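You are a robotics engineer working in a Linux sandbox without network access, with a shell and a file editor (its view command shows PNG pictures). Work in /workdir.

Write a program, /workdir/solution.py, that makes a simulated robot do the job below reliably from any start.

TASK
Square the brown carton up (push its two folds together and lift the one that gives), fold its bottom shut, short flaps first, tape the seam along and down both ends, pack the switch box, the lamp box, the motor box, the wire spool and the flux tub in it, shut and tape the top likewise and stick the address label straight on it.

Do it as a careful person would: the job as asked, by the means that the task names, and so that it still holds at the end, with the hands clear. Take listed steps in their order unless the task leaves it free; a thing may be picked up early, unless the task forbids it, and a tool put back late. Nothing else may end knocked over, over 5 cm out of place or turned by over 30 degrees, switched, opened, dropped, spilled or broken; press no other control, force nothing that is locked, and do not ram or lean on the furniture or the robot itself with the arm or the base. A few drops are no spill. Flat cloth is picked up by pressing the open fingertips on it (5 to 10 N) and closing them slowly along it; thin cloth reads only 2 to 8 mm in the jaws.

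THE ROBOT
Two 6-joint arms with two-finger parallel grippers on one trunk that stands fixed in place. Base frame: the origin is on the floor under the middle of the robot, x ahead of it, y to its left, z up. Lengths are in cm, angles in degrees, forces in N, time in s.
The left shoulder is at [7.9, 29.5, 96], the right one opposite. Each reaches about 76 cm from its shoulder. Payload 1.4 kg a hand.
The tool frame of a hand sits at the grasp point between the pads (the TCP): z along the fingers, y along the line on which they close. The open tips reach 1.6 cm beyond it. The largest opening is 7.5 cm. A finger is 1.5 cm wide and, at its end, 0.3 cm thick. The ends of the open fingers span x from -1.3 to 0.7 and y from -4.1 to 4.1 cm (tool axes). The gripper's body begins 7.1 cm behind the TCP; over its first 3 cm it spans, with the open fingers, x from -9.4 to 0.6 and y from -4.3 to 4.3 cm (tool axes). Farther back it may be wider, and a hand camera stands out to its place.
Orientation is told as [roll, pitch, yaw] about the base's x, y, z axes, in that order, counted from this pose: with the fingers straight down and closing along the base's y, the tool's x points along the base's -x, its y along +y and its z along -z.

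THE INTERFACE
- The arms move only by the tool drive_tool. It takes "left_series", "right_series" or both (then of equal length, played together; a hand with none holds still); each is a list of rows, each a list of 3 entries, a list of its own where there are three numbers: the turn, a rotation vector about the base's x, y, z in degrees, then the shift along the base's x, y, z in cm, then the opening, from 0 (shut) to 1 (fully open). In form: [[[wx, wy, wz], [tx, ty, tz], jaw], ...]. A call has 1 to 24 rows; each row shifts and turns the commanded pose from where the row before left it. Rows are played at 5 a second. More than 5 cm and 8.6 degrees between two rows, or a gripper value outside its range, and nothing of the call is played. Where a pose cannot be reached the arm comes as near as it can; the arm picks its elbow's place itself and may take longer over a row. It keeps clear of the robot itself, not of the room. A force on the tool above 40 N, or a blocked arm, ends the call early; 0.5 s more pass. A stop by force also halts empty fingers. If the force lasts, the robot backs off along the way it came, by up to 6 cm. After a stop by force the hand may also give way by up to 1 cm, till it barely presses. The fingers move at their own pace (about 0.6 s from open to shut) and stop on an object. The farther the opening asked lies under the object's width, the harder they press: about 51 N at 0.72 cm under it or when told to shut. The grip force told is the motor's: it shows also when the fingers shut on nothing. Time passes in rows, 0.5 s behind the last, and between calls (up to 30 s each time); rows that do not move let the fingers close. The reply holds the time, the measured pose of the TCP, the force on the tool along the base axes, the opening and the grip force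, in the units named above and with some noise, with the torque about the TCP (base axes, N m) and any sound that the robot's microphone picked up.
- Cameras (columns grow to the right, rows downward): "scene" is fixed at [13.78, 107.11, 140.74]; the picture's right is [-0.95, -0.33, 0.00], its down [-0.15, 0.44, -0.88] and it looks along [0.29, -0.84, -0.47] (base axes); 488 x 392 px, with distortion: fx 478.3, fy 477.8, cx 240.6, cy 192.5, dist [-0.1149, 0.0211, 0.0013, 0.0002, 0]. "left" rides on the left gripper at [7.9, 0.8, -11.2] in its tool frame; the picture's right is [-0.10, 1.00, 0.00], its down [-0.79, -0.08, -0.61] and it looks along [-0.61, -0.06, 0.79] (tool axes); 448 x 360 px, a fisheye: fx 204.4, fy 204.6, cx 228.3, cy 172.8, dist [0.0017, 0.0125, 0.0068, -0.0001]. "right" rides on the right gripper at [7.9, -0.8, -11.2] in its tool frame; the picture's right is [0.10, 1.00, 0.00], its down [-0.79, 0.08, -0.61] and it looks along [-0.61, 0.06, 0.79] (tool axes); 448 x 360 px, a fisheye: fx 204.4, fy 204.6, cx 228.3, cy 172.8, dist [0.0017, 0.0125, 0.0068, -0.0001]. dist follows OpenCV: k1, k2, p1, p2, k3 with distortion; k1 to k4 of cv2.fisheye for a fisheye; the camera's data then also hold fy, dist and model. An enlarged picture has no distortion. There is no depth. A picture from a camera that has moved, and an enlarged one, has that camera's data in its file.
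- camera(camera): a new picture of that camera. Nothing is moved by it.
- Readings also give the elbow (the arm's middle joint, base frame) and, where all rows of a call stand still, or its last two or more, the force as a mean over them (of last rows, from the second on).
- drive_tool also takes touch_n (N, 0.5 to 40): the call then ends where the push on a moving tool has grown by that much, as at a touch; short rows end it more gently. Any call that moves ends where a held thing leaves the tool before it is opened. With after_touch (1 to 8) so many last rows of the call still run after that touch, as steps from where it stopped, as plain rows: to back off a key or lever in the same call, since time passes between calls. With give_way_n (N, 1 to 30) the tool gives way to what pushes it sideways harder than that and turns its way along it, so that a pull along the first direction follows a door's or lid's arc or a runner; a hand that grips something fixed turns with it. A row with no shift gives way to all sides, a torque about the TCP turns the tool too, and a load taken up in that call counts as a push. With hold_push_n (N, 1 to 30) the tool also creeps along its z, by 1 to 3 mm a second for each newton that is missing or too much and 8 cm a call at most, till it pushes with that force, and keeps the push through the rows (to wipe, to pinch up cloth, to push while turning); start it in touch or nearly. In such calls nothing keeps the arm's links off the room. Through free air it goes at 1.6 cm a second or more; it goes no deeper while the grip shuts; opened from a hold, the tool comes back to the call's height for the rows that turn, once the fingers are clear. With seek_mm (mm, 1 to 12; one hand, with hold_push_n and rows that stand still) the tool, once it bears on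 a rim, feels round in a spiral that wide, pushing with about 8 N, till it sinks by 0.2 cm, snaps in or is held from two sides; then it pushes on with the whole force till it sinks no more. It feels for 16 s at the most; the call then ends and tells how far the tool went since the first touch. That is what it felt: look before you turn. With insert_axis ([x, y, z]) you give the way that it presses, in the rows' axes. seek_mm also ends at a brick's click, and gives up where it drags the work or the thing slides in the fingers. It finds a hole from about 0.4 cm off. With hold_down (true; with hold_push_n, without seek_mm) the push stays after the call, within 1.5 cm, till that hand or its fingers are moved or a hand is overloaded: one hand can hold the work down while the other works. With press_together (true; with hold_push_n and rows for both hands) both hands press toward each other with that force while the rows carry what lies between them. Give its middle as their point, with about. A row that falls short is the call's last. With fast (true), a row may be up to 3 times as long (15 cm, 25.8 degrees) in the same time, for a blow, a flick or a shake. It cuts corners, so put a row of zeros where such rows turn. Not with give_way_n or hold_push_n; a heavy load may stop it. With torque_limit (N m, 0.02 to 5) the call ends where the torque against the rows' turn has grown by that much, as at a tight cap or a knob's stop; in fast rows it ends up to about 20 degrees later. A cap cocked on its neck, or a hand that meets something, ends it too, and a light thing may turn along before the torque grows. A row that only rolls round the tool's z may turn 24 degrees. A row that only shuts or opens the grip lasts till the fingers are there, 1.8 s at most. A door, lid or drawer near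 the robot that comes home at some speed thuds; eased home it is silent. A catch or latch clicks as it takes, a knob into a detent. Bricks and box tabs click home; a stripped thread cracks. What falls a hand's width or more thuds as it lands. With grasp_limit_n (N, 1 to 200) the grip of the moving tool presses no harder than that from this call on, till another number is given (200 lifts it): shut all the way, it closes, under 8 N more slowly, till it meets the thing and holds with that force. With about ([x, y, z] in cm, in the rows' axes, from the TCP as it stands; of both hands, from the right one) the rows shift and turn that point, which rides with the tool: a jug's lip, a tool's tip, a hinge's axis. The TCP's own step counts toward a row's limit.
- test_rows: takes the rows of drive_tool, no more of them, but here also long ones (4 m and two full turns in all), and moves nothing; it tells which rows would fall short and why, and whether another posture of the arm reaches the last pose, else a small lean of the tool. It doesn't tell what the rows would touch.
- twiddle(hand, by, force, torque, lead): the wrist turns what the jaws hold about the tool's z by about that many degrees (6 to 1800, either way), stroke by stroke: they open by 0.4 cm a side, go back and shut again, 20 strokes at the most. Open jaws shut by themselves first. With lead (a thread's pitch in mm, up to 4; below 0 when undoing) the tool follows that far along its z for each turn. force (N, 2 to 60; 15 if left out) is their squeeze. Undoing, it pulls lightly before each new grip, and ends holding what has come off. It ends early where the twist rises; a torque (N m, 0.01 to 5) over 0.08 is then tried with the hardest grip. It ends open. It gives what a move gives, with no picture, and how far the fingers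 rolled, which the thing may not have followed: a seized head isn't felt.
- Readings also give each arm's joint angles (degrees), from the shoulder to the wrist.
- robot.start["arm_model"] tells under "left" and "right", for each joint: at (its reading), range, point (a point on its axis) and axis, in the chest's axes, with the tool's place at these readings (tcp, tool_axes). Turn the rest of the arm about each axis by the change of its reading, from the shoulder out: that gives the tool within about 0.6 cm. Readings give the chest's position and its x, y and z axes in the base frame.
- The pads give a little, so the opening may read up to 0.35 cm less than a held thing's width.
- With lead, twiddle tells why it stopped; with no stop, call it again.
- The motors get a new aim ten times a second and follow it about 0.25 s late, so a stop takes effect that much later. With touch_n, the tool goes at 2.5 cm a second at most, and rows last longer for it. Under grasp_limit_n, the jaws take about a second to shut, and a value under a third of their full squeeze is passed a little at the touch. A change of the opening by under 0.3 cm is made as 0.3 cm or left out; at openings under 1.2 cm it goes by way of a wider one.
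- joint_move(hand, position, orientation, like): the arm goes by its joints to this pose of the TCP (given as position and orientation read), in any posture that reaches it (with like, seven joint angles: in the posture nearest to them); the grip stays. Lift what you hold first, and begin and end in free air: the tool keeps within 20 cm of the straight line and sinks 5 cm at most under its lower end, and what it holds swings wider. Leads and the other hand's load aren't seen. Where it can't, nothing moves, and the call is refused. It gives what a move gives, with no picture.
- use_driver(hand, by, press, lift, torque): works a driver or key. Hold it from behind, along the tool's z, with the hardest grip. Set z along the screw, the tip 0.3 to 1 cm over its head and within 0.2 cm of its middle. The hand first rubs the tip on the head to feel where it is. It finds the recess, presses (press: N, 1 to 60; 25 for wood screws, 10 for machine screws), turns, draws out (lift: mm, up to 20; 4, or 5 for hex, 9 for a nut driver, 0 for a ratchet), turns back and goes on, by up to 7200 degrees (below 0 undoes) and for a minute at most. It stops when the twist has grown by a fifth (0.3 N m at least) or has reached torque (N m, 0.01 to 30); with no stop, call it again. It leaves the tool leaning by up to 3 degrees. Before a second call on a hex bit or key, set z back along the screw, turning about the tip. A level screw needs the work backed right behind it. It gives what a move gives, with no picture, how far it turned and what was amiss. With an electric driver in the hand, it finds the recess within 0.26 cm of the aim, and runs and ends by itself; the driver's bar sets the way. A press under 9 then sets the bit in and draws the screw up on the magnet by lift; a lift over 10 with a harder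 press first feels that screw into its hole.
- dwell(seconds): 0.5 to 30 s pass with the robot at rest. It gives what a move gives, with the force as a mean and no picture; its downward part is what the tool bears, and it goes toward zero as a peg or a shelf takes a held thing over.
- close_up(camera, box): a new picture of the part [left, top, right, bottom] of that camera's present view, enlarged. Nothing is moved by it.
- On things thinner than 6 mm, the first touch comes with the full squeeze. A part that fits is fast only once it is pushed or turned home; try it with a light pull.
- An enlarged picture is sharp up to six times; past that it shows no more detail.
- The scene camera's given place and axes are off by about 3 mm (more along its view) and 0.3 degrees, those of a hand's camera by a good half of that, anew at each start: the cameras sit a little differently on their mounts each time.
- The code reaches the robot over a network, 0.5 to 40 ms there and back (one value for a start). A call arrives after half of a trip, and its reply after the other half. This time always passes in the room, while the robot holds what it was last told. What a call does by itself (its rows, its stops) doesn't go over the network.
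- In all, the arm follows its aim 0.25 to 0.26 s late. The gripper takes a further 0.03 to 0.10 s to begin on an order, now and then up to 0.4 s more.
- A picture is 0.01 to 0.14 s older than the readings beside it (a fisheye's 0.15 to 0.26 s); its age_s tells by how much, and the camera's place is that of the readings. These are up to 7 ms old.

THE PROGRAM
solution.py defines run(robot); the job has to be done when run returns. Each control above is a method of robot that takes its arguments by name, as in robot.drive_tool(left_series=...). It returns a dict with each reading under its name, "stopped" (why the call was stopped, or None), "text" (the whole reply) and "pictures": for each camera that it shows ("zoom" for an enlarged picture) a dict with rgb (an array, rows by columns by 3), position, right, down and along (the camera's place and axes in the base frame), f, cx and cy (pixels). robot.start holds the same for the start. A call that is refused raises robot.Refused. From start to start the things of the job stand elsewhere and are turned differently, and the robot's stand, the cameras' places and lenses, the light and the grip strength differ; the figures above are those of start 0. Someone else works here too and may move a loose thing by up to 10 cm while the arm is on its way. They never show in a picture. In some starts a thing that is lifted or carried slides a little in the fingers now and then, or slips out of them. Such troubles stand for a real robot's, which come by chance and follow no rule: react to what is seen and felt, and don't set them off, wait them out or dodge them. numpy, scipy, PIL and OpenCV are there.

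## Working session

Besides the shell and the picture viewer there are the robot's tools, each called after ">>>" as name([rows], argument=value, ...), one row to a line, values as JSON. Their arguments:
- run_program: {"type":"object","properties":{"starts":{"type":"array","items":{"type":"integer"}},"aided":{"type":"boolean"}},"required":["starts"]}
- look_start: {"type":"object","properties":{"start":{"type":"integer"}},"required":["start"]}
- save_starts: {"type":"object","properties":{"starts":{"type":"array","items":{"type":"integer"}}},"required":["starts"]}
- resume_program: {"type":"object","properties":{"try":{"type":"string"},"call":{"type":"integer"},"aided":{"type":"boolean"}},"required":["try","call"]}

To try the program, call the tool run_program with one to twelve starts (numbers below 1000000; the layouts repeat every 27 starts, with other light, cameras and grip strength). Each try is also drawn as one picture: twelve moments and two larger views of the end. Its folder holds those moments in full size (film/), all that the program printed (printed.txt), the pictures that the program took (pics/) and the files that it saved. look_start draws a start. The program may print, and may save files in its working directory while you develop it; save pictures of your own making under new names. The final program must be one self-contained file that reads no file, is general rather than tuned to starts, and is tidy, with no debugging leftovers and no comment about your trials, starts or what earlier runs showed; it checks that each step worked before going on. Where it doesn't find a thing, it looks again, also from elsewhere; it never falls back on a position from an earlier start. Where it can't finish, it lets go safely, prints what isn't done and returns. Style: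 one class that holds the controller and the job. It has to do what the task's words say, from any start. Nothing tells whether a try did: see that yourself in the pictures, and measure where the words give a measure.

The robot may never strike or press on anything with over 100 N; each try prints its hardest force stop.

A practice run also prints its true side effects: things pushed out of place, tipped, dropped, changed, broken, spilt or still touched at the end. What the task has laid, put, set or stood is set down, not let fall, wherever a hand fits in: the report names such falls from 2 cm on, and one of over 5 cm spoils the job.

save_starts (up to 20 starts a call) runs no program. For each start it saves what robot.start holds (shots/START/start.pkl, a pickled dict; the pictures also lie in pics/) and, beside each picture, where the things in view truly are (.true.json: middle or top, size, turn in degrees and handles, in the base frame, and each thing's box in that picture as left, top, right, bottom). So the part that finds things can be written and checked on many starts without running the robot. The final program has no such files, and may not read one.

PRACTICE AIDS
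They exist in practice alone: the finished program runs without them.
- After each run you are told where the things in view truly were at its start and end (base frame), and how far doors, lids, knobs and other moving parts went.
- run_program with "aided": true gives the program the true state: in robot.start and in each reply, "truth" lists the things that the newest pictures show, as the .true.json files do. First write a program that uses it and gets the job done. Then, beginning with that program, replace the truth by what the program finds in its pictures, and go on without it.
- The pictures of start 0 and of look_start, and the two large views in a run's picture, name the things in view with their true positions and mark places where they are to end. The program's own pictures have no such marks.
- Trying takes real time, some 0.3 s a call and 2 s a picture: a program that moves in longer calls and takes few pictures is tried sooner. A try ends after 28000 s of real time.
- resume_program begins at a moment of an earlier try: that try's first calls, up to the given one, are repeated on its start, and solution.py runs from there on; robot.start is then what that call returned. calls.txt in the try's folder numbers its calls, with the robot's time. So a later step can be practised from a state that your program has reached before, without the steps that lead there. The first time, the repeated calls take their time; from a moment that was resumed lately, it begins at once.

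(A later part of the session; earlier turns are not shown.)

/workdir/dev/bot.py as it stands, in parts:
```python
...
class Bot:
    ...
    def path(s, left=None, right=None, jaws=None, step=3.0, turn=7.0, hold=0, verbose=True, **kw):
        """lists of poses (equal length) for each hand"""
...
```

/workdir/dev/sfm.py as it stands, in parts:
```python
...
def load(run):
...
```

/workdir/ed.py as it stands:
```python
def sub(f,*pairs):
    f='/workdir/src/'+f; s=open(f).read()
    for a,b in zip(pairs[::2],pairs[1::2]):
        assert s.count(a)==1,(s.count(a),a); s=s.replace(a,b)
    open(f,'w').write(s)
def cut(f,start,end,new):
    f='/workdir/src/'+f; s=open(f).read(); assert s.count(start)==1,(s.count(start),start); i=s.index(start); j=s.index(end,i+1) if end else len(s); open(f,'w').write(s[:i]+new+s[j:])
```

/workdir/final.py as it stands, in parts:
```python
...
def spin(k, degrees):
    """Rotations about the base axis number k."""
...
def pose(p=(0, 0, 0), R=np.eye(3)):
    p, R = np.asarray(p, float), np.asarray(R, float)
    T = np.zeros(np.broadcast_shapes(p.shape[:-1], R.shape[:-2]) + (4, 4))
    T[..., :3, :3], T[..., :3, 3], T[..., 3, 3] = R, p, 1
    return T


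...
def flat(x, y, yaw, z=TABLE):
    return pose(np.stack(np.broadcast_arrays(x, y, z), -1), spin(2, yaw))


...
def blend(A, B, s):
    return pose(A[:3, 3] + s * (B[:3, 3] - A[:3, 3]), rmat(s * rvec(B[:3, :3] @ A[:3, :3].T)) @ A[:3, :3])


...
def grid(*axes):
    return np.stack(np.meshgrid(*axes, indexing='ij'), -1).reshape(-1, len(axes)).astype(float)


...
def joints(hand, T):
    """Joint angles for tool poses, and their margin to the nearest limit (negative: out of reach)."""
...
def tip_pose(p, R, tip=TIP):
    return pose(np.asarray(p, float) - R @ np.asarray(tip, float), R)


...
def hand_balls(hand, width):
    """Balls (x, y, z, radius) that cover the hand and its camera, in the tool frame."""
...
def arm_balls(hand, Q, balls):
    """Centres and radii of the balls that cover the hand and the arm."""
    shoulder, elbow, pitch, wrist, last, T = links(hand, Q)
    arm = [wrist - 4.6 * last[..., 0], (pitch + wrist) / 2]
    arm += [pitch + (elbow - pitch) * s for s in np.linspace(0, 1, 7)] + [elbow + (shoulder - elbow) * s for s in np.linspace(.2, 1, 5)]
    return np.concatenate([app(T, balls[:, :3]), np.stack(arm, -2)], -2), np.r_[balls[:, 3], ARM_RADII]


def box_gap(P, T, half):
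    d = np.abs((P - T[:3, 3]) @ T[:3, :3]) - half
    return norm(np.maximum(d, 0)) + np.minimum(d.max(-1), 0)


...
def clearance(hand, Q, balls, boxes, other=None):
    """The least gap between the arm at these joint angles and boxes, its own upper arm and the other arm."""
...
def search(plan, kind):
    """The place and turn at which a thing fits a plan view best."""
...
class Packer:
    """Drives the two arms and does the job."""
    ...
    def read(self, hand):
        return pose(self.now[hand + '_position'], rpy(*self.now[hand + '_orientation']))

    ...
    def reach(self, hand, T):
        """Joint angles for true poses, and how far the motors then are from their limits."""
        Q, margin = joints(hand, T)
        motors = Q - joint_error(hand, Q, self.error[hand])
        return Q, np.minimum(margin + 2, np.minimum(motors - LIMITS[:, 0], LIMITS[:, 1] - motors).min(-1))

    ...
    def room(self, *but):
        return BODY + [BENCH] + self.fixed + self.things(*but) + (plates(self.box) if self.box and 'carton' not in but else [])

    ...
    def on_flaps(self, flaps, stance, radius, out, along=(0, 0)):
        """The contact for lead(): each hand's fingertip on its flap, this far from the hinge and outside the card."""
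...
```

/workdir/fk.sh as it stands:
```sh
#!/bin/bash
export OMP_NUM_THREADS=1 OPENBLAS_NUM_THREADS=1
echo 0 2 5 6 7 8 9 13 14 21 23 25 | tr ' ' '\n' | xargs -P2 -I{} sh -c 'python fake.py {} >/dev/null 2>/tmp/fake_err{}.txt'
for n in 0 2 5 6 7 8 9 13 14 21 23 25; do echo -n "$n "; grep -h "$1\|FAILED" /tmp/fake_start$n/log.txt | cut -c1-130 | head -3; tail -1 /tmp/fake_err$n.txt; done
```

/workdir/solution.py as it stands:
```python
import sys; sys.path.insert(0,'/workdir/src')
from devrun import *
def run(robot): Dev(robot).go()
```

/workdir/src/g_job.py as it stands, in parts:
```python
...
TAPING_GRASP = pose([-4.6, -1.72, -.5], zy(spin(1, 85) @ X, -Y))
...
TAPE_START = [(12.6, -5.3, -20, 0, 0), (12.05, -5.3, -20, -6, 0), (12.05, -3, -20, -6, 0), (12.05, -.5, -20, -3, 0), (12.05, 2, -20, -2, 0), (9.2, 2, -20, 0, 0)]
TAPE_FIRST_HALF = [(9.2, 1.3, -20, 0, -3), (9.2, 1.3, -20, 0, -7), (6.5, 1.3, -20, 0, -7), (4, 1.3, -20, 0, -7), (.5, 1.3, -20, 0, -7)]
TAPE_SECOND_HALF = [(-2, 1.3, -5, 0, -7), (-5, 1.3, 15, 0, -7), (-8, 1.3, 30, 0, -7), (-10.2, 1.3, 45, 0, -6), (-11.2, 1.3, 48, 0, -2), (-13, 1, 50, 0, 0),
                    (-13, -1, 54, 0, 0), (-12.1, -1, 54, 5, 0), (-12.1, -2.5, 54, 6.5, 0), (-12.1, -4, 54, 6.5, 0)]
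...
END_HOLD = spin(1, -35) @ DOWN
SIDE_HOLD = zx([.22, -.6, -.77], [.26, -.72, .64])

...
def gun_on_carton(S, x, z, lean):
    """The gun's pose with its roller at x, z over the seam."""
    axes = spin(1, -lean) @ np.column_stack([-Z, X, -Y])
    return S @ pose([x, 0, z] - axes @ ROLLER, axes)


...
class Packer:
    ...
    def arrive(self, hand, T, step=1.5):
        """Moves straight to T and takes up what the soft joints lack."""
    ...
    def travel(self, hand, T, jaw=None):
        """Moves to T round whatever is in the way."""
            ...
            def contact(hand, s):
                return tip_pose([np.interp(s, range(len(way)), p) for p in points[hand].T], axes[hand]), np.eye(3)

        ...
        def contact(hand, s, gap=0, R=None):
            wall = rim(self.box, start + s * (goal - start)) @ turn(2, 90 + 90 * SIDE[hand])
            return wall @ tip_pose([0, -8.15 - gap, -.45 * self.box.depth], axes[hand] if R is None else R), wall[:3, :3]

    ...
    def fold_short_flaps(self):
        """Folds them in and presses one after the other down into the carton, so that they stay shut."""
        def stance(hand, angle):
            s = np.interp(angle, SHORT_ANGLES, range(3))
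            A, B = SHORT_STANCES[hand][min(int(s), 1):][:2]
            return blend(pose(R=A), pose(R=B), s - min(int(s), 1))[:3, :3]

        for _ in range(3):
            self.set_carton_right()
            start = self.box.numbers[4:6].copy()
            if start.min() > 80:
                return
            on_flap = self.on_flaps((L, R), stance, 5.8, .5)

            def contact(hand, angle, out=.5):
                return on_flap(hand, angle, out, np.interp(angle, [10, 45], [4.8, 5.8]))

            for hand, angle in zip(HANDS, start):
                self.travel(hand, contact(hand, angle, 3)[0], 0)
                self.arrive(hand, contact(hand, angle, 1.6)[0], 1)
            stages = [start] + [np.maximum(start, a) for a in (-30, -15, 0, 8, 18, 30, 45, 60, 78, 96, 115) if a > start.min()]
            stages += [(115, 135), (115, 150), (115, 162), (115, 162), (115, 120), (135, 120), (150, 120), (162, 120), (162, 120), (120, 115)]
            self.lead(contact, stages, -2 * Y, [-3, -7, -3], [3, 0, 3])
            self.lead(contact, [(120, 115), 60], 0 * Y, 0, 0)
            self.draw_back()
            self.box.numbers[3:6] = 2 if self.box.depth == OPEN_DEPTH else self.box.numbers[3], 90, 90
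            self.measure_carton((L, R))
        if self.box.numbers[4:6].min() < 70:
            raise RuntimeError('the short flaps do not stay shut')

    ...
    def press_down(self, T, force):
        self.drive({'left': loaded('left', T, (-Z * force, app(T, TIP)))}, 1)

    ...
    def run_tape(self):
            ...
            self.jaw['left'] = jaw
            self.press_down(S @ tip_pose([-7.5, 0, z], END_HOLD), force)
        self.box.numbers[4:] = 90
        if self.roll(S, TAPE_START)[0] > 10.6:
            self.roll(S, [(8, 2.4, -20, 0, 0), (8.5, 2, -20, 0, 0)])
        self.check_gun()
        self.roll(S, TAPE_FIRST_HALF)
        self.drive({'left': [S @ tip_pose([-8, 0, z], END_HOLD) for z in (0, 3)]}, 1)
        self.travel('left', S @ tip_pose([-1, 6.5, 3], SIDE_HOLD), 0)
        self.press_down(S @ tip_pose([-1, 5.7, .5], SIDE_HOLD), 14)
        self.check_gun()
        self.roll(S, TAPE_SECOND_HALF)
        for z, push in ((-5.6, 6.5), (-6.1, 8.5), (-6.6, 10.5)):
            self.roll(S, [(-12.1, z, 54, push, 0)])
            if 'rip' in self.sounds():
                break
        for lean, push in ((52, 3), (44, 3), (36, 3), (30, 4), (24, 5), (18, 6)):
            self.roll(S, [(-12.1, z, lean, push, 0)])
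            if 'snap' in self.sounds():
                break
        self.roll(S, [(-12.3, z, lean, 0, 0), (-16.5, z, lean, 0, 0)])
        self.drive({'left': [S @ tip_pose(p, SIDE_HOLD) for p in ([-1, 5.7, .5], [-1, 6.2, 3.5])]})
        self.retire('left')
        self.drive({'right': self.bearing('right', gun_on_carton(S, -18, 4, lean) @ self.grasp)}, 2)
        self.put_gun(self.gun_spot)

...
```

```bash
cd /workdir; f(){ sed -n "$2" runs/123_start$1/log.txt | sed 's/Traceback.*//' | cut -c1-170; echo; }; f 45 '2p;14,68p' | grep -v "roll\|seat"; f 61 '2p;14,42p' | grep -v "roll\|seat"; f 49 1,14p; f 48 1,22p; f 46 18,26p
```

```text
#60 t82   spots [ 45.5  -3.  -90. ] [ 44.3   0.  -35. ] [  44.8  -52.5 -105. ] edge 32.8
#139 t281 == 4 folding the short flaps of the bottom real 591 cpu 75
#161 t324   carton [ 45   0 -34  -1   0   0   0  -1]  off [ 0.3 -0.1 -0.3 -1. ] [0 0 0 1] sc 0.70 ev 190/191
#193 t382   carton [ 44   1 -32   2  89  92  -1  -2]  off [ 0.2 -0.1 -0.1 -0.3] [-2  0  1  2] sc 0.98 ev 329/330
#193 t382 == 5 folding the long flaps of the bottom real 728 cpu 85
#212 t425   carton [ 46   3 -38   3  90  92  46  47]  off [ 0.1 -0.1 -0.3 -0.5] [-2  0  1  1] sc 0.97 ev 244/245
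#212 t425 == 6 taping the bottom real 790 cpu 91
#215 t437   found tape gun [  44.1  -52.3 -105. ] off [ 0.2 -0.2 -0.1] -0.0 1.29
#252 t488   travel failed left [49.41  9.71 97.22] [ 8. 59. 33. 96. 51. 77.] margin -7 gaps [2.41 2.52]
#252 t488 TROUBLE ('left', S @ tip_pose([-1, 6.5, 3], SIDE_HOLD), 0) |     ~~~~~~~~~~~^^^^^^^^^^^^^^^^^^^^^^^^^^^^^^^^^^^^^^^^^^^^^^^^^^ |   File "/workdir/src/devrun.py"
#254 t489   ! settle attempt/let_go/free_hand/settle None
#258 t494   ! settle attempt/let_go/free_hand/settle None
#285 t530   carton [ 46   3 -39   3  90  92  90  90]  off [ 0.   0.1  0.4 -0.5] [ 0 -2  0  0] sc 0.72 ev 193/194
#288 t540   found tape gun [  44.5  -52.  -104.8] off [ 0.1 -0.1 -0.1] 0.2 1.34
#325 t597   travel failed left [49.25  9.89 97.22] [ 8. 58. 36. 95. 51. 77.] margin -5 gaps [2.25 2.52]
#325 t597 TROUBLE ('left', S @ tip_pose([-1, 6.5, 3], SIDE_HOLD), 0) |     ~~~~~~~~~~~^^^^^^^^^^^^^^^^^^^^^^^^^^^^^^^^^^^^^^^^^^^^^^^^^^ |   File "/workdir/src/devrun.py"
#327 t599   ! settle attempt/let_go/free_hand/settle None
#331 t604   ! settle attempt/let_go/free_hand/settle None
#358 t640   carton [ 46   3 -39   2  90  92  90  90]  off [ 0.   0.1  0.4 -0.4] [ 0 -2  0  0] sc 0.75 ev 195/194
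#361 t653   found tape gun [  44.5  -52.  -104.7] off [ 0.1 -0.1 -0.1] 0.3 1.33
#399 t710   travel failed left [49.47 10.   97.22] [ 8. 60. 31. 97. 51. 76.] margin -8 gaps [2.57 2.52]
#399 t710 TROUBLE ('left', S @ tip_pose([-1, 6.5, 3], SIDE_HOLD), 0) |     ~~~~~~~~~~~^^^^^^^^^^^^^^^^^^^^^^^^^^^^^^^^^^^^^^^^^^^^^^^^^^ |   File "/workdir/src/devrun.py"
#401 t712   ! settle attempt/let_go/free_hand/settle None
#405 t717   ! settle attempt/let_go/free_hand/settle None
#434 t756   carton [ 46   3 -40   2  90  92  90  90]  off [ 0.1  0.2 -0.1 -0.3] [ 0 -2  0  0] sc 0.67 ev 167/166
#447 t784   carton [ 44   0 -33   2  90  92  90  90]  off [ 0.   0.  -0.1 -0.3] [ 0 -2  0  0] sc 0.77 ev 213/215
#450 t795   found tape gun [  44.3  -52.4 -104.8] off [ 0.3 -0.2 -0.2] 0.2 1.27

#60 t80   spots [ 45.5 -14.  -90. ] [ 42.  -3. -35.] [ 25.1 -67.5   0. ] edge 17.6
#140 t275 == 4 folding the short flaps of the bottom real 587 cpu 78
#162 t321   carton [ 42  -2 -32  -1   0   0  -1  -2]  off [ 0.4  0.1 -1.1 -0.1] [0 0 1 2] sc 0.67 ev 174/175
#193 t375   carton [ 42  -1 -27   1  90  89  -1  -4]  off [0.4 0.2 0.5 1.2] [-2  0  1  5] sc 0.82 ev 247/258
#207 t410   carton [ 42  -3 -35   3  90  89  -1  -4]  off [ 0.3  0.3 -0.5 -0.5] [-2  0  1  5] sc 0.87 ev 277/279
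#207 t410 == 5 folding the long flaps of the bottom real 772 cpu 95
#227 t454   carton [ 44  -1 -42   2  90  89  44  45]  off [ 0.4 -0.1  0.1 -0.4] [-2  0  2  1] sc 0.96 ev 266/269
#227 t454 == 6 taping the bottom real 837 cpu 101
#230 t466   found tape gun [ 25.  -68.3   1.8] off [-0.4 -0.1  0.1] -0.2 1.37
#272 t525   travel failed left [47.92  5.85 97.22] [13. 58. 35. 94. 51. 79.] margin -7 gaps [2.19 2.52]
#272 t525 TROUBLE ('left', S @ tip_pose([-1, 6.5, 3], SIDE_HOLD), 0) |     ~~~~~~~~~~~^^^^^^^^^^^^^^^^^^^^^^^^^^^^^^^^^^^^^^^^^^^^^^^^^^ |   File "/workdir/src/devrun.py"
#274 t527   ! settle attempt/let_go/free_hand/settle None
#278 t532   ! settle attempt/let_go/free_hand/settle None
#307 t573   carton [ 43  -1 -42   3  90  90  90  90]  off [ 0.2  0.2 -0.5 -0.5] [0 0 0 0] sc 0.73 ev 188/189
#311 t591   found tape gun [ 24.8 -67.6   0.2] off [-0.3 -0.2  0.1] 0.2 1.35
#351 t648   travel failed left [47.71  6.02 97.22] [13. 58. 35. 94. 51. 78.] margin -8 gaps [2.29 2.52]
#351 t648 TROUBLE ('left', S @ tip_pose([-1, 6.5, 3], SIDE_HOLD), 0) |     ~~~~~~~~~~~^^^^^^^^^^^^^^^^^^^^^^^^^^^^^^^^^^^^^^^^^^^^^^^^^^ |   File "/workdir/src/devrun.py"
#353 t650   ! settle attempt/let_go/free_hand/settle None

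#0 t0 == 0 finding the things real 0 cpu 0
#60 t80   spots [ 45.5   0.  -90. ] [ 44.3   0.  -35. ] [  47.8  -48.  -105. ] edge 32.8
#60 t80 == 1 clearing the gun away real 314 cpu 55
#62 t114   found tape gun [ 55.4 -17.8   6.6] off [ 0.3  0.2 -0.3] -0.4 1.30
#70 t128   seat clear_gun_away lean 10 [-7.1 -1.8 -0.1] true axis [-0.1 -0.2  0.4]
#72 t130   travel failed right [ 47.87 -40.69  81.78] [-16.  42.  83.  55. 100.  89.] margin 31 gaps [5.33 4.27]
#72 t130 TROUBLE g(hand, way, lambda T: reading_for(hand, self.bearing(hand, T), self.error[hand]), 3 if len(self.load[hand]) else 4.5) |     ~~~~~~~~~~^^^^^^^^^^^^^^^^^^
#74 t132   ! settle attempt/let_go/free_hand/settle None
#78 t137   ! settle attempt/let_go/free_hand/settle None
#79 t137   seat let_go lean 42 [-7.1 -1.8 -0.1] true axis [-0.  -0.  -0.8]
#90 t148   seat free_hand lean 42 [-7.1 -1.8 -0.1] true axis [ 0.2  0.1 -0.8]
#98 t166   found tape gun [  47.7  -48.3 -104.1] off [ 0.1 -0.1 -0.1] -0.1 1.34
#107 t182   seat clear_gun_away lean 8 [-7.3 -1.9 -0.2] true axis [-0.1 -0.1 -0. ]
#109 t184   seat clear_gun_away lean 10 [-7.3 -1.9 -0. ] true axis [-0.1 -0.1  0.4]

#0 t0 == 0 finding the things real 0 cpu 0
#60 t82   spots [ 45.5   6.  -90. ] [ 43.   0. -35.] [ 36.6 -30.  -75. ] edge 27.6
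#60 t82 == 1 clearing the gun away real 339 cpu 59
#62 t116   found tape gun [ 48.2 -10.7   7.3] off [-0.1  0.  -0.1] 0.3 1.21
#69 t130   seat clear_gun_away lean 10 [-7.4 -1.8  0.1] true axis [-0.2 -0.2  0.2]
#75 t135   seat clear_gun_away lean 16 [-7.6 -1.9  0.2] true axis [-0.6 -0.2  0.6]
#78 t141 == 2 squaring the carton real 415 cpu 62
#81 t147   found flat carton [ 54.3  16.4 -74.1] off [ 0.1 -0.4  0.2] -0.1 1.09
#91 t172   ! play attempt/square_up/slide_flat/lead stopped in row 3 (right hand): the arm was blocked (hand on something outside); the commanded pose is now the measured
#92 t173   ! settle attempt/square_up/slide_flat/lead/settle None
#93 t174   ! settle attempt/square_up/slide_flat/lead/settle None
#93 t174 TROUBLE ^^^^^^^^^^^^^^^^^^^^^^^^^^^^^^^^^^^^^^^^^^^^^^^^^^^^^^^^^^^^^^^^^^^^^^^^^^^^^^^^^^^^^^^^^^^^^^^^^^^^^^^^^^^^^^^^^^^^^^^^^^^^ |   File "/workdir/src/g_job
#95 t176   ! settle attempt/let_go/free_hand/settle None
#99 t180   ! settle attempt/let_go/free_hand/settle None
#106 t195   found flat carton [ 47.5   6.6 -84.3] off [ 0.2 -0.2  0.3] 0.7 1.18
#115 t221   found flat carton [ 46.7   6.5 -86.9] off [-0.  -0.3  0.1] 0.1 1.09
#119 t234   dbg folds [-17.74   0.03   0.01] [17.75 -0.08  0.76] 0.21 0.8
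#141 t284   carton [ 41  15 -87  -2   0   0   0   0]  off [-0.1 -0.   0.2 -0.3] [0 0 0 0] sc 0.74 ev 196/195
#141 t284 == 3 standing it bottom up real 619 cpu 76
#155 t321   carton [ 42   1 -35   4   0   0   0  -1]  off [ 0.2  0.1  0.5 -0.8] [0 0 0 1] sc 0.61 ev 153/155
#155 t321 == 4 folding the short flaps of the bottom real 674 cpu 82
#176 t365   carton [ 43   0 -34  -1   0   0   0  -1]  off [ 0.1  0.2 -0.4 -0.2] [0 0 1 1] sc 0.64 ev 170/175

#206 t414   carton [ 43   2 -35   3  89  92  51  51]  off [ 0.2 -0.1  0.2 -0.5] [-1  0 -1 -1] sc 0.91 ev 275/275
#206 t414 == 6 taping the bottom real 811 cpu 97
#209 t427   found tape gun [ 34.7 -36.7 -81.8] off [ 0.3 -0.2 -0.1] 0.2 1.33
#216 t437   seat run_tape lean 25 [-4.2 -1.7  0.6] true axis [ 0.5 -0.1 -1. ]
#228 t447   seat tape lean 19 [-4.4 -1.7  1.6] true axis [ 0.1 -0.4  0.1]
#228 t447 TROUBLE 
#230 t449   ! settle attempt/let_go/free_hand/settle None
#234 t454   ! settle attempt/let_go/free_hand/settle None
#235 t454   seat let_go lean 16 [-4.4 -1.7  2.1] true axis [-0.  -0.4  0.3]
```

```bash
cd /workdir; export OMP_NUM_THREADS=1 OPENBLAS_NUM_THREADS=1; sed -n '/def share_out_bench/,/def take_gun/p;/def on_flaps/,/def draw_back/p' src/g_job.py; grep -h "spots" runs/{099,106,123}_*/log.txt | cut -d'[' -f3 | sort | uniq -c; cat > t24.py <<'E'
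import sys; sys.path.insert(0,'/workdir/src')
from lib import *
G=grid([39,42,44.5,47.1],[-6.5,-3,0,3.5],[-43,-35,-27])
S=np.array([flat(*g,85.3) for g in G])
def rep(name,hand,T):
    Q,m=joints(hand,S[:,None]@np.reshape(T,(-1,4,4))); m=m.min(1); i=m.argmin()
    print(name,'min %.0f at'%m.min(),G[i],Q[i,0].round(),'n<5:',(m<5).sum(),'n<0:',(m<0).sum(),'median %.0f'%np.median(m))
rep('end','left',[tip_pose([-7.5,0,z],END_HOLD) for z in (7.8,.2)])
for a in (0,5,10,15,20):
  for b in (0,10,20):
    R=spin(2,b)@spin(0,-a)@SIDE_HOLD
    rep('side %d %d %s'%(a,b,R[:,2].round(2)),'left',[tip_pose(p,R) for p in([-1,6.5,3],[-1,5.7,.5])])
rep('gun','right',[gun_on_carton(np.eye(4),*k[:3])@TAPING_GRASP for k in [(14.5,-5,-20)]+TAPE_START+TAPE_FIRST_HALF])
rep('gun2','right',[gun_on_carton(np.eye(4),*k[:3])@TAPING_GRASP for k in TAPE_SECOND_HALF+[(-12.1,-6.6,54),(-12.1,-6.6,18),(-16.5,-6,30),(-18,4,30)]])
E
python t24.py
```

```text
    def share_out_bench(self):
        """Chooses where the carton is squared, where it then stands and where the gun lies in between."""
        boxes = self.fixed + self.things('flat carton', 'tape gun')
        flat_room, standing_room = [block(-18, 18, -13.1, 13.1, 0, 1), block(-28, 27, -3, 9.5, 0, 1)], [block(-11.5, 11.5, -10, 13, 0, 1), block(0, 20, -3, 3, 0, 1)]
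        spots = []
        for blocks, best, yaw in ((flat_room, (45.5, 0), -90), (standing_room, (max(43, self.edge + 11.5), 0), WORK_YAW)):
            G = grid(span(best[0], 2, 1), span(best[1], 16, 1), [yaw])
            spots.append(G[np.argmin(cramping(flat(*G.T), blocks, boxes, 3) + np.abs(G[:, :2] - best) @ [.6, .3])])
        self.flat_spot, self.spot = spots
        way = slide_way(place_of(self.places['flat carton']), self.flat_spot, flat_room[:1], boxes)
        taken = [box for place in way[::4] for box in placed_blocks(flat(*place), flat_room[:1])]
        taken += placed_blocks(flat(*self.flat_spot), flat_room) + placed_blocks(flat(*self.spot), [block(-15, 15, -13, 13, 0, 1)])
        T = flat(*grid(np.arange(self.edge, 60, 1.5), np.arange(-75, -15, 1.5), np.arange(-120, 61, 7.5)).T)
        Q, margin = self.reach('right', np.array([shifted(T @ GUN_MIDDLE @ grasp, Z * up) for up in (0, 7) for grasp in (CARRYING_GRASP, TAPING_GRASP)]))
        footing = app(T, [[-3, -3, 0], [-3, 3, 0], [11, -5, 0], [8, 4, 0]])[..., 0].min(-1) - self.edge
        fit_for = np.flatnonzero((margin.min(0) > 3) & (footing > 1))
        folded = np.maximum(Q[:, fit_for, 2].max(0) - 138, 0)
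        score = np.minimum(margin.min(0)[fit_for], 12) / 4 + np.minimum(footing[fit_for], 3) / 2 - folded / 6
        score -= cramping(T[fit_for], THINGS['tape gun'].blocks, boxes + taken, 3)
        best = np.argsort(-score)[:200]
        gap = clearance('right', Q[:2, fit_for[best]], hand_balls('right', 6), BODY + boxes).min(0)
        self.gun_spot = T[fit_for[best[np.argmax(score[best] + np.minimum(gap, 3))]]]

    # ------------------------------------------------------------ the tape gun

    def take_gun(self, grasp):
    def on_flaps(self, flaps, stance, radius, out, along=(0, 0)):
        """The contact for lead(): each hand's fingertip on its flap, this far from the hinge and outside the card."""
        S = rim(self.box)

        def contact(hand, angle, out=out, radius=radius):
            k = HANDS.index(hand)
            axes = flap_axes(self.box, flaps[k], angle)
            return tip_pose(app(axes, [along[k], out, radius]), S[:3, :3] @ stance(hand, angle)), axes[:3, :3]
        return contact

    def draw_back(self, far=5):
      1  41.   0. -35.] 
      1  42.   0. -35.] 
      1  42.  -3. -35.] 
     16  43.   0. -35.] 
      1  43.9  -3.  -35. ] 
      4  44.3   0.  -35. ] 
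end min 40 at [ 39.    3.5 -35. ] [ 41.  -7. 123.  29.  93.   5.] n<5: 0 n<0: 0 median 53
side 0 0 [ 0.22 -0.6  -0.77] min -13 at [ 47.1   3.5 -43. ] [  8.  78.  14. 101.  52.  71.] n<5: 6 n<0: 4 median 17
side 0 10 [ 0.32 -0.55 -0.77] min -7 at [ 39.   -6.5 -27. ] [ 24.  25. 110.  24.  55. 123.] n<5: 10 n<0: 5 median 13
side 0 20 [ 0.41 -0.49 -0.77] min -20 at [ 39.   -6.5 -27. ] [ 26.  20. 118.  14.  60. 137.] n<5: 30 n<0: 22 median 1
side 5 0 [ 0.22 -0.66 -0.71] min -15 at [ 47.1   3.5 -43. ] [  7.  79.  14. 103.  48.  68.] n<5: 8 n<0: 5 median 16
side 5 10 [ 0.33 -0.62 -0.71] min -7 at [ 39.   -6.5 -27. ] [ 23.  27. 111.  20.  50. 124.] n<5: 10 n<0: 5 median 13
side 5 20 [ 0.43 -0.55 -0.71] min -21 at [ 39.   -6.5 -27. ] [ 25.  21. 121.   8.  56. 138.] n<5: 30 n<0: 23 median 1
side 10 0 [ 0.22 -0.72 -0.65] min -18 at [ 47.1   3.5 -43. ] [  6.  81.  14. 106.  45.  66.] n<5: 10 n<0: 8 median 15
side 10 10 [ 0.34 -0.67 -0.65] min -8 at [ 39.   -6.5 -27. ] [ 21.  28. 113.  16.  45. 125.] n<5: 10 n<0: 5 median 14
side 10 20 [ 0.45 -0.61 -0.65] min -23 at [ 39.   -6.5 -27. ] [ 23.  22. 124.   2.  51. 139.] n<5: 31 n<0: 24 median 0
side 15 0 [ 0.22 -0.78 -0.59] min -22 at [ 44.5   3.5 -43. ] [  6.  83.  14. 110.  41.  63.] n<5: 14 n<0: 10 median 13
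side 15 10 [ 0.35 -0.73 -0.59] min -10 at [ 39.   -6.5 -27. ] [ 20.  30. 115.  12.  40. 126.] n<5: 11 n<0: 6 median 14
side 15 20 [ 0.47 -0.66 -0.59] min -25 at [ 39.   -6.5 -27. ] [ 22.  24. 126.  -6.  46. 142.] n<5: 31 n<0: 25 median -1
side 20 0 [ 0.22 -0.83 -0.52] min -26 at [ 47.1   3.5 -43. ] [  5.  85.  14. 114.  38.  59.] n<5: 19 n<0: 14 median 10
side 20 10 [ 0.36 -0.78 -0.52] min -12 at [ 39.   -6.5 -27. ] [ 19.  32. 116.   6.  35. 128.] n<5: 14 n<0: 8 median 13
side 20 20 [ 0.49 -0.7  -0.52] min -28 at [ 39.   -6.5 -27. ] [ 21.  27. 128. -14.  42. 145.] n<5: 32 n<0: 26 median -2
gun min 11 at [ 47.1   3.5 -27. ] [  8.  63.  51. -16.  33.  13.] n<5: 0 n<0: 0 median 31
gun2 min -1 at [ 42.   -6.5 -27. ] [ 14.   2. 127. -31.  41.  -1.] n<5: 8 n<0: 3 median 13
```

```bash
cd /workdir; export OMP_NUM_THREADS=1 OPENBLAS_NUM_THREADS=1; cat > t24.py <<'E'
import sys; sys.path.insert(0,'/workdir/src')
from lib import *
G=grid([39,42,44.5,47.1],[-6.5,-3,0,3.5],[-43,-35,-27])
S=np.array([flat(*g,85.3) for g in G])
m=np.array([joints('left',S@tip_pose([-1,6.5,3],spin(2,b)@SIDE_HOLD))[1] for b in (0,4,8,12,16)]); print(np.sort(m.max(0)).round()[:8], np.bincount(np.minimum(m,10).argmax(0)))
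for n in (45,47,49,50,46):
    d=pickle.load(open('runs/123_start%d/state_15.pkl'%n,'rb')); p=Packer.__new__(Packer); p.__dict__.update(d['state'])
    print(n,p.box.numbers.round())
    def stance(hand, angle):
            s = np.interp(angle, SHORT_ANGLES, range(3))
            A, B = SHORT_STANCES[hand][min(int(s), 1):][:2]
            return blend(pose(R=A), pose(R=B), s - min(int(s), 1))[:3, :3]
    on=p.on_flaps((L,R),stance,5.8,.5)
    for hand,a in zip(HANDS,p.box.numbers[4:6]):
        for out in (1.6,3,4.5):
            r=[]
            for back in (0,2,4,6):
                T=on(hand,a,out,4.8)[0]@pose(-back*Z); Q,m=p.reach(hand,T); B=hand_balls(hand,0)
                P,rr=arm_balls(hand,Q,B); g=np.array([box_gap(P,*b)-rr for b in p.room()]); i,j=np.unravel_index(g.argmin(),g.shape)
                r.append('%.1f(m%.0f b%d/%d ball%d)'%(clearance(hand,Q,B,p.room()),m,i,len(g),j))
            if n in(47,49): print('  ',hand,out,*r)
E
python t24.py; grep -n "^BODY\|^BENCH\|^FINGER" -A1 src/*.py
```

```text
[ 8. 10. 12. 13. 13. 14. 15. 16.] [39  4  1  4]
45 [ 44.   0. -34.  -2. -39. -43.   0.   0.]
47 [ 43.   1. -34.  -2. -42. -40.  -0.   0.]
   left 1.6 -0.2(m25 b12/19 ball6) 0.5(m25 b12/19 ball20) 1.9(m25 b12/19 ball18) 3.7(m26 b12/19 ball18)
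   left 3 0.3(m22 b12/19 ball23) 1.7(m21 b12/19 ball20) 3.0(m22 b12/19 ball18) 4.0(m23 b12/19 ball18)
   left 4.5 1.2(m18 b0/19 ball53) 2.2(m18 b0/19 ball53) 3.6(m18 b0/19 ball53) 3.3(m19 b0/19 ball53)
   right 1.6 -0.6(m21 b14/19 ball24) -0.4(m21 b14/19 ball21) -0.4(m21 b14/19 ball17) 1.2(m20 b14/19 ball17)
   right 3 -0.3(m19 b14/19 ball27) 0.3(m19 b14/19 ball22) 0.6(m19 b14/19 ball18) 1.1(m19 b14/19 ball17)
   right 4.5 0.7(m17 b14/19 ball30) 1.2(m17 b14/19 ball27) 1.7(m17 b14/19 ball20) 2.0(m17 b14/19 ball18)
49 [ 44.   1. -35.  -2. -36. -43.  -1.  -3.]
   left 1.6 -0.3(m26 b12/19 ball23) 0.7(m26 b12/19 ball20) 2.2(m26 b12/19 ball18) 3.9(m27 b12/19 ball18)
   left 3 0.5(m23 b12/19 ball23) 2.0(m23 b12/19 ball20) 3.4(m23 b12/19 ball18) 4.2(m24 b12/19 ball18)
   left 4.5 1.9(m19 b12/19 ball26) 3.1(m19 b0/19 ball53) 4.2(m20 b0/19 ball53) 3.2(m21 b0/19 ball67)
   right 1.6 -0.5(m17 b14/19 ball24) -0.3(m18 b14/19 ball19) -0.3(m18 b14/19 ball17) 1.2(m17 b14/19 ball17)
   right 3 -0.4(m15 b14/19 ball27) 0.1(m16 b14/19 ball22) 0.4(m16 b14/19 ball19) 0.9(m16 b14/19 ball17)
   right 4.5 0.5(m14 b14/19 ball30) 1.0(m14 b14/19 ball27) 1.4(m14 b14/19 ball20) 1.7(m14 b14/19 ball18)
50 [ 43.   0. -34.  -2. -41. -42.   0.  -0.]
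46 [ 43.   0. -34.  -2. -40. -43.   0.  -0.]
src/a_geo.py:194:FINGER = np.array([(.2, 1.55, .3), (-.5, 1.55, .3), (.2, .6, .35), (-1.4, .6, .35), (.2, -.6, .45), (-1.2, -.6, .45), (-2.5, -.6, .45),
src/a_geo.py-195-                   (0, -2, .65), (-1.8, -2, .65), (-3.4, -2, .65), (-.3, -3.6, .95), (-2.7, -3.6, .95), (-4.7, -3.6, .95),
--
src/a_geo.py:198:BODY = [(pose([1, 0, 83]), np.array([13.5, 48, 3])), (pose([-7, 0, 120]), np.array([3, 3, 40]))]
src/a_geo.py:199:BENCH = (pose([70, 0, TABLE - 4]), np.array([52, 100, 4]))
src/a_geo.py-200-
```

```bash
cd /workdir; export OMP_NUM_THREADS=1 OPENBLAS_NUM_THREADS=1; cat > t.py <<'E'
from ed import *
sub('g_job.py',"self.travel(hand, contact(hand, angle, 3)[0], 0)\n                self.arrive(hand, contact(hand, angle, 1.6)[0], 1)","self.travel(hand, contact(hand, angle, 4)[0] @ pose(-3 * Z), 0)\n                self.arrive(hand, contact(hand, angle, 1.6)[0], 1)",
"""        self.travel('left', S @ tip_pose([-1, 6.5, 3], SIDE_HOLD), 0)
        self.press_down(S @ tip_pose([-1, 5.7, .5], SIDE_HOLD), 14)
""","""        side = SIDE_HOLDS[np.argmax(np.minimum(self.reach('left', S @ tip_pose([-1, 6.5, 3], SIDE_HOLDS))[1], 10))]
        self.travel('left', S @ tip_pose([-1, 6.5, 3], side), 0)
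        self.press_down(S @ tip_pose([-1, 5.7, .5], side), 14)
""","[S @ tip_pose(p, SIDE_HOLD) for p in","[S @ tip_pose(p, side) for p in",
"SIDE_HOLD = zx(","SIDE_HOLDS = spin(2, np.arange(0, 17, 4)) @ zx(")
E
python t.py; for n in 45 46 47 48 49 50 61 63; do echo "--- $n"; grep -h "dbg tape\|in carton\|peel\|held label\|snap" runs/123_start$n/log.txt | sed 's/#[0-9]* t[0-9]* *//; s/roll.*snap.*box/snap box/' | cut -c1-120 | awk '/in carton/{sub(/in carton /,""); printf "%s; ", $0; next} {printf "%s; ", $0}' | sed 's/np.float64//g; s/array//g; s/  */ /g' | cut -c1-1000; echo; done
```

```text
--- 45
snap box [ 0.3 -0.5 1.3] gun off [-0.7 -0.2 -0.3]; dbg tape 1.0 1.0 1.0; flux tub True 1 1.06 [0.71] (([ 0.4, 2.7, -9.2]), 0); wire spool True 1 1.39 [0.73] (([-4.1, -2.9, -9.3]), 0); switch box True 1 0.97 [0.48 0.45] (([-5.3, 2.8, -9.6]), 0); motor box True 1 1.17 [0.27 0.84] (([ 2.3, -2.8, -9.1]), 6); lamp box True 1 1.18 [0.45 0.52] (([ 6.2, 2.8, -9.5]), 0); snap box [ 0.9 -0.4 2.3] gun off [-0.7 -0.2 -0.3]; dbg tape 1.0 1.0 1.0; peel ((15.0), (20.0), (0.0)); dbg held label [ 0.2 0.2 0.1 2.8 -2.9 -2.3] 1.42 [0.82 0.66]; dbg held label [ 0.2 -0.1 -0. 0.3 -0. 0. ] 1.38 [0.81 0.81]; 

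--- 46
snap box [ 0.4 -0.8 1.4] gun off [-0.8 -0.2 -0.4]; dbg tape 1.0 1.0 1.0; flux tub True 1 1.11 [0.61] (([ 0.8, 2.9, -9.2]), 0); wire spool True 1 1.67 [0.3] (([-4.2, -3. , -9.5]), 0); switch box True 1 1.06 [0.43 0.34] (([-5.4, 2.7, -9.6]), 0); motor box True 1 1.23 [0.25 0.67] (([ 2.2, -2.8, -9.2]), 6); lamp box True 1 1.30 [0.28 0.44] (([ 6.5, 2.7, -9.5]), 0); snap box [ 0.4 -0.4 1.1] gun off [-0.6 -0.3 -0.4]; dbg tape 1.0 1.0 1.0; peel ((20.0), (25.0), (0.0)); dbg held label [ 0.3 0. 0.1 3.2 -2.3 -1.6] 1.52 [0.51 0.51]; dbg held label [-0.1 -0. 0. 0.6 0. 0. ] 1.42 [0.69 0.93]; 

--- 47
snap box [ 0.3 -0.8 1.6] gun off [-0.7 -0.2 -0.4]; dbg tape 1.0 1.0 1.0; flux tub True 1 1.06 [0.7] (([ 0.7, 2.9, -9.2]), 0); wire spool True 1 1.24 [0.29] (([-4.1, -3. , -9.5]), 0); switch box True 1 0.86 [0.47 0.26] (([-5.4, 3. , -9.6]), 0); motor box True 1 1.12 [0.3 0.68] (([ 2.6, -2.5, -9.1]), 6); lamp box True 1 1.11 [0.34 0.36] (([ 6.6, 2.8, -9.5]), 0); snap box [ 0.5 -0.4 1.3] gun off [-0.5 -0.1 -0.5]; dbg tape 1.0 1.0 1.0; peel ((30.0), (25.0), (0.0)); dbg held label [ 0.1 0.2 0.1 2. -2.9 -2. ] 1.32 [0.66 0.45]; dbg held label [-0.1 0.3 -0. -0.3 -0. -0. ] 1.47 [0.68 0.94]; 

--- 48
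snap box [ 0.2 -0.8 2.1] gun off [-0.5 -0.1 -0.6]; dbg tape 1.0 1.0 1.0; flux tub True 1 1.09 [0.6] (([ 0.7, 2.7, -9.2]), 0); wire spool False 6 0.46 [0.] (([-27. , 31.8, -9.8]), 0); wire spool True 1 1.55 [0.72] (([-4.2, -2.7, -9.5]), 0); switch box True 1 0.85 [0.35 0.34] (([-5.8, 3. , -9.6]), 0); motor box True 1 1.22 [0.24 0.9 ] (([ 2.3, -2.6, -9.2]), 6); lamp box True 1 1.20 [0.35 0.55] (([ 6.2, 3. , -9.5]), 0); snap box [ 0.4 -0.5 1.2] gun off [-0.4 -0.2 -0.6]; dbg tape 1.0 1.0 1.0; peel ((0.0), (25.0), (0.0)); dbg held label [ 0. -0.1 0.3 2.8 -1.4 -1.6] 1.53 [0.68 0.69]; dbg held label [-0.2 0.1 0.1 0.4 -0. 0. ] 1.41 [0.83 0.78]; 

--- 49
snap box [ 0.4 -0.6 3.7] gun off [-0.6 -0.4 -0.3]; dbg tape 1.0 1.0 1.0; flux tub True 1 1.07 [0.67] (([ 0.8, 3.2, -9.2]), 0); wire spool True 1 1.59 [0.56] (([-4.3, -2.6, -9.5]), 0); switch box True 1 1.05 [0.34 0.38] (([-5.4, 3.2, -9.6]), 0); motor box False 5 0.78 [0.01 0.14] (([-5.9, 39.2, -9.5]), 0); motor box True 1 1.21 [0.23 0.83] (([ 2. , -2.8, -9.2]), 5); lamp box True 1 1.22 [0.36 0.43] (([ 6.5, 2.8, -9.5]), 0); snap box [ 0.1 -0.3 1.4] gun off [-0.5 -0.3 -0.4]; dbg tape 1.0 1.0 1.0; peel ((15.0), (25.0), (0.0)); dbg held label [ 0.3 0.2 0.2 1.7 -0.5 -2.1] 1.5 [0.81 0.58]; dbg held label [-0.3 -0.1 -0.2 1.9 -0. 0. ] 1.43 [0.88 0.74]; 

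--- 50
snap box [-0. -0.8 1.6] gun off [-0.6 -0.3 -0.5]; dbg tape 1.0 1.0 1.0; flux tub True 1 1.10 [0.59] (([ 0.9, 2.8, -9.2]), 0); wire spool True 1 1.55 [0.63] (([-3.7, -3. , -9.5]), 0); switch box True 1 1.18 [0.32 0.32] (([-5.4, 3. , -9.6]), 0); motor box True 1 1.18 [0.24 0.85] (([ 2.7, -2.8, -9.1]), 7); lamp box True 1 1.25 [0.31 0.4 ] (([ 6.4, 2.6, -9.5]), 0); snap box [ 0.7 -0.7 2.2] gun off [-0.4 -0.2 -0.6]; dbg tape 1.0 1.0 1.0; peel ((20.0), (15.0), (0.0)); dbg held label [ 0.2 -0. 0.4 2.1 -0.3 -2.8] 1.49 [0.55 0.52]; dbg held label [-0.1 -0.1 -0. 1.3 -0. 0. ] 1.47 [0.87 0.92]; 

--- 61
snap box [ 0.3 -0.7 1.2] gun off [-0.6 -0.3 -0.5]; dbg tape 1.0 1.0 1.0; flux tub True 1 1.06 [0.52] (([ 0.5, 2.8, -9.2]), 0); wire spool True 1 1.44 [0.24] (([-3.9, -2.9, -9.3]), 0); switch box True 1 1.17 [0.38 0.32] (([-5.1, 3. , -9.6]), 0); motor box True 1 1.21 [0.32 0.53] (([ 2.5, -2.5, -9.1]), 7); lamp box True 1 1.27 [0.29 0.48] (([ 5.9, 2.8, -9.5]), 0); snap box [ 0.4 -0.4 1.2] gun off [-0.4 -0.3 -0.5]; dbg tape 1.0 1.0 1.0; peel ((10.0), (15.0), (0.0)); dbg held label [ 0.3 0.3 0.4 1.7 0.2 -2.9] 1.46 [0.82 0.49]; dbg held label [-0.2 -0.1 -0. 1.5 0. -0. ] 1.33 [0.6 0.85]; 

--- 63
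snap box [ 0.4 -0.6 1.7] gun off [-0.7 -0.2 -0.4]; dbg tape 1.0 1.0 1.0; flux tub True 1 1.05 [0.72] (([ 0.4, 2.9, -9.2]), 0); wire spool True 1 1.48 [0.35] (([-5.1, -3. , -9.5]), 0); switch box False 7 0.32 [0.05 0.33] (([-11.3, 34.1, -10. ]), 0); switch box True 1 0.74 [0.27 0.33] (([-6.2, 2.8, -9.6]), 0); motor box True 1 1.22 [0.25 0.82] (([ 2. , -2.8, -9.2]), 5); lamp box True 1 1.23 [0.44 0.46] (([ 6.3, 2.8, -9.5]), 0); snap box [ 0.5 -0.3 1.6] gun off [-0.7 -0.2 -0.4]; dbg tape 1.0 1.0 1.0; peel ((-25.0), (20.0), (10.0)); dbg held label [ 0.5 0.1 0.4 2.8 0.9 -2.6] 1.58 [0.82 0.74]; dbg held label [-0.3 0. 0. 1. -0. 0. ] 1.4 [0.92 0.77]; 
```

View /workdir/runs/123_start45/film.png

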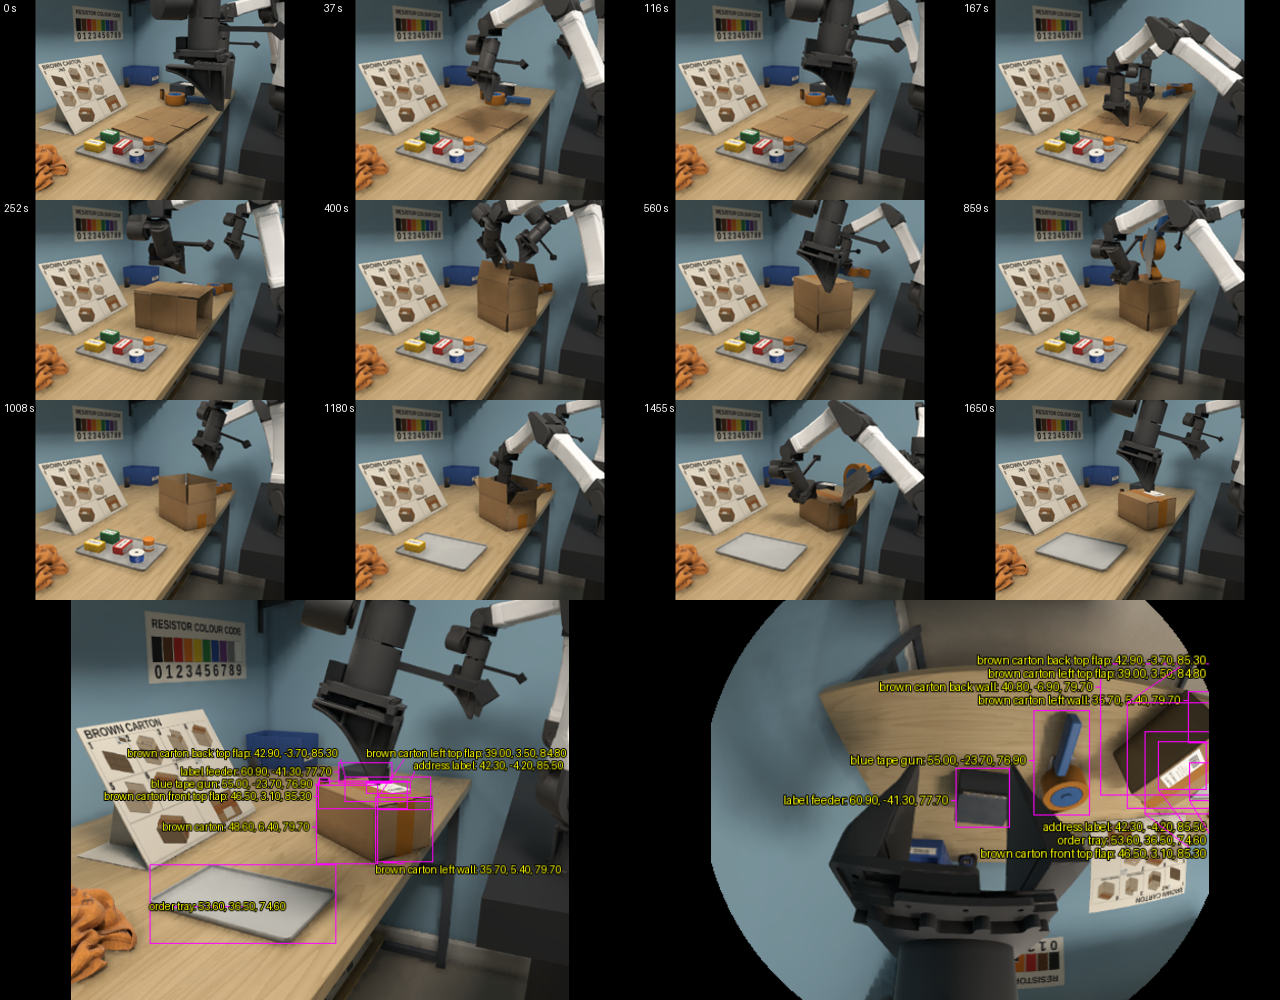

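```bash
cd /workdir; export OMP_NUM_THREADS=1 OPENBLAS_NUM_THREADS=1; python build.py; cat > unused.py <<'E'
import ast,re,collections,builtins
src=open('final.py').read(); t=ast.parse(src)
loads=collections.Counter(n.id for n in ast.walk(t) if isinstance(n,ast.Name) and isinstance(n.ctx,ast.Load))
attrs=collections.Counter(n.attr for n in ast.walk(t) if isinstance(n,ast.Attribute) and isinstance(n.ctx,ast.Load))
top=set()
for n in t.body:
    names=[n.name] if isinstance(n,(ast.FunctionDef,ast.ClassDef)) else [x.id for x in ast.walk(n) if isinstance(x,ast.Name) and isinstance(x.ctx,ast.Store)] if isinstance(n,ast.Assign) else [(a.asname or a.name).split('.')[0] for a in n.names] if isinstance(n,(ast.Import,ast.ImportFrom)) else []
    for k in names:
        top.add(k)
        if not loads[k]: print('unused',k)
    if isinstance(n,ast.ClassDef):
        for m in n.body:
            if isinstance(m,ast.FunctionDef) and not attrs[m.name] and m.name[0]!='_': print('unused method',m.name)
for f in ast.walk(t):
    if isinstance(f,ast.FunctionDef):
        l={n.id for n in ast.walk(f) if isinstance(n,ast.Name) and isinstance(n.ctx,ast.Load)}
        s={n.id for n in ast.walk(f) if isinstance(n,ast.Name) and isinstance(n.ctx,ast.Store)}|{a.arg for a in f.args.args}
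        if s-l-{'_','self'}: print('unused local',f.name,s-l-{'_','self'})
st={n.attr for n in ast.walk(t) if isinstance(n,ast.Attribute) and isinstance(n.ctx,ast.Store)}
print('unused attrs',[a for a in st if not attrs[a]])
allstore={n.id for n in ast.walk(t) if isinstance(n,ast.Name) and isinstance(n.ctx,ast.Store)}|{a.arg for n in ast.walk(t) if isinstance(n,ast.arguments) for a in n.args+n.kwonlyargs+[x for x in (n.vararg,n.kwarg) if x]}|{n.name for n in ast.walk(t) if isinstance(n,(ast.FunctionDef,ast.ExceptHandler))}
print('undefined',[k for k in loads if k not in top|allstore and not hasattr(builtins,k)])
print('classes',[n.name for n in ast.walk(t) if isinstance(n,ast.ClassDef)], 'longest',max(map(len,src.split('\n'))))
print([l for l in src.split('\n') if re.search(r'DEBUG|open\(|pickle|truth|start \d|trial',l)])
E
python unused.py; head -24 final.py; cat build.py; ./fk.sh "TROUBLE\|beyond.*\(tape\|short\)\|failed\|slow"
```

```text
1913 lines
unused run
unused attrs ['fields']
undefined []
classes ['Packer'] longest 173
[]
"""Squares, folds, tapes, packs and labels the brown carton. Lengths in cm, angles in degrees, forces in N."""
import re
from contextlib import suppress
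from types import SimpleNamespace

import cv2
import numpy as np
from scipy.optimize import least_squares
from scipy.sparse.csgraph import dijkstra
from scipy.spatial.transform import Rotation

X, Y, Z = np.eye(3)
HANDS = ('left', 'right')
SIDE = {'left': 1, 'right': -1}
OTHER = {'left': 'right', 'right': 'left'}
TABLE = 74.0


# ---------------------------------------------------------------- poses

def norm(v):
    return np.linalg.norm(v, axis=-1)


import glob,re
s=''.join(open(f).read() for f in sorted(glob.glob('/workdir/src/[a-g]_*.py')))
s=re.sub(r'(?m)^ *if DEBUG:.*\n','',s)
assert 'DEBUG' not in s
open('/workdir/final.py','w').write(s)
print(len(s.split('\n')),'lines')
0 2 5 6 7 8 9 13 14 21 23 25 
```

```bash
cd /workdir; grep -n "fields" final.py | cut -c1-160; cp final.py solution.py; python -c "print([(n,n%27) for n in (1023,2050,3077,4004,5009,6021,7023,8010)])"
```

```text
414:    fields = view.__dict__.setdefault('fields', {})
415:    if 0 not in fields:
416:        fields[0] = edge_field(*slopes(view.rgb), view.free, .016)
417:    if blur not in fields:
418:        fields[blur] = cv2.GaussianBlur(fields[0], (0, 0), blur) * np.hypot(1, blur / 1.2)
419:    return fields[blur]
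436:                           fields={0: edge_field(gu / total, gv / total, free, .012)})
622:        view.fields = {}
[(1023, 24), (2050, 25), (3077, 26), (4004, 8), (5009, 14), (6021, 0), (7023, 3), (8010, 18)]
```

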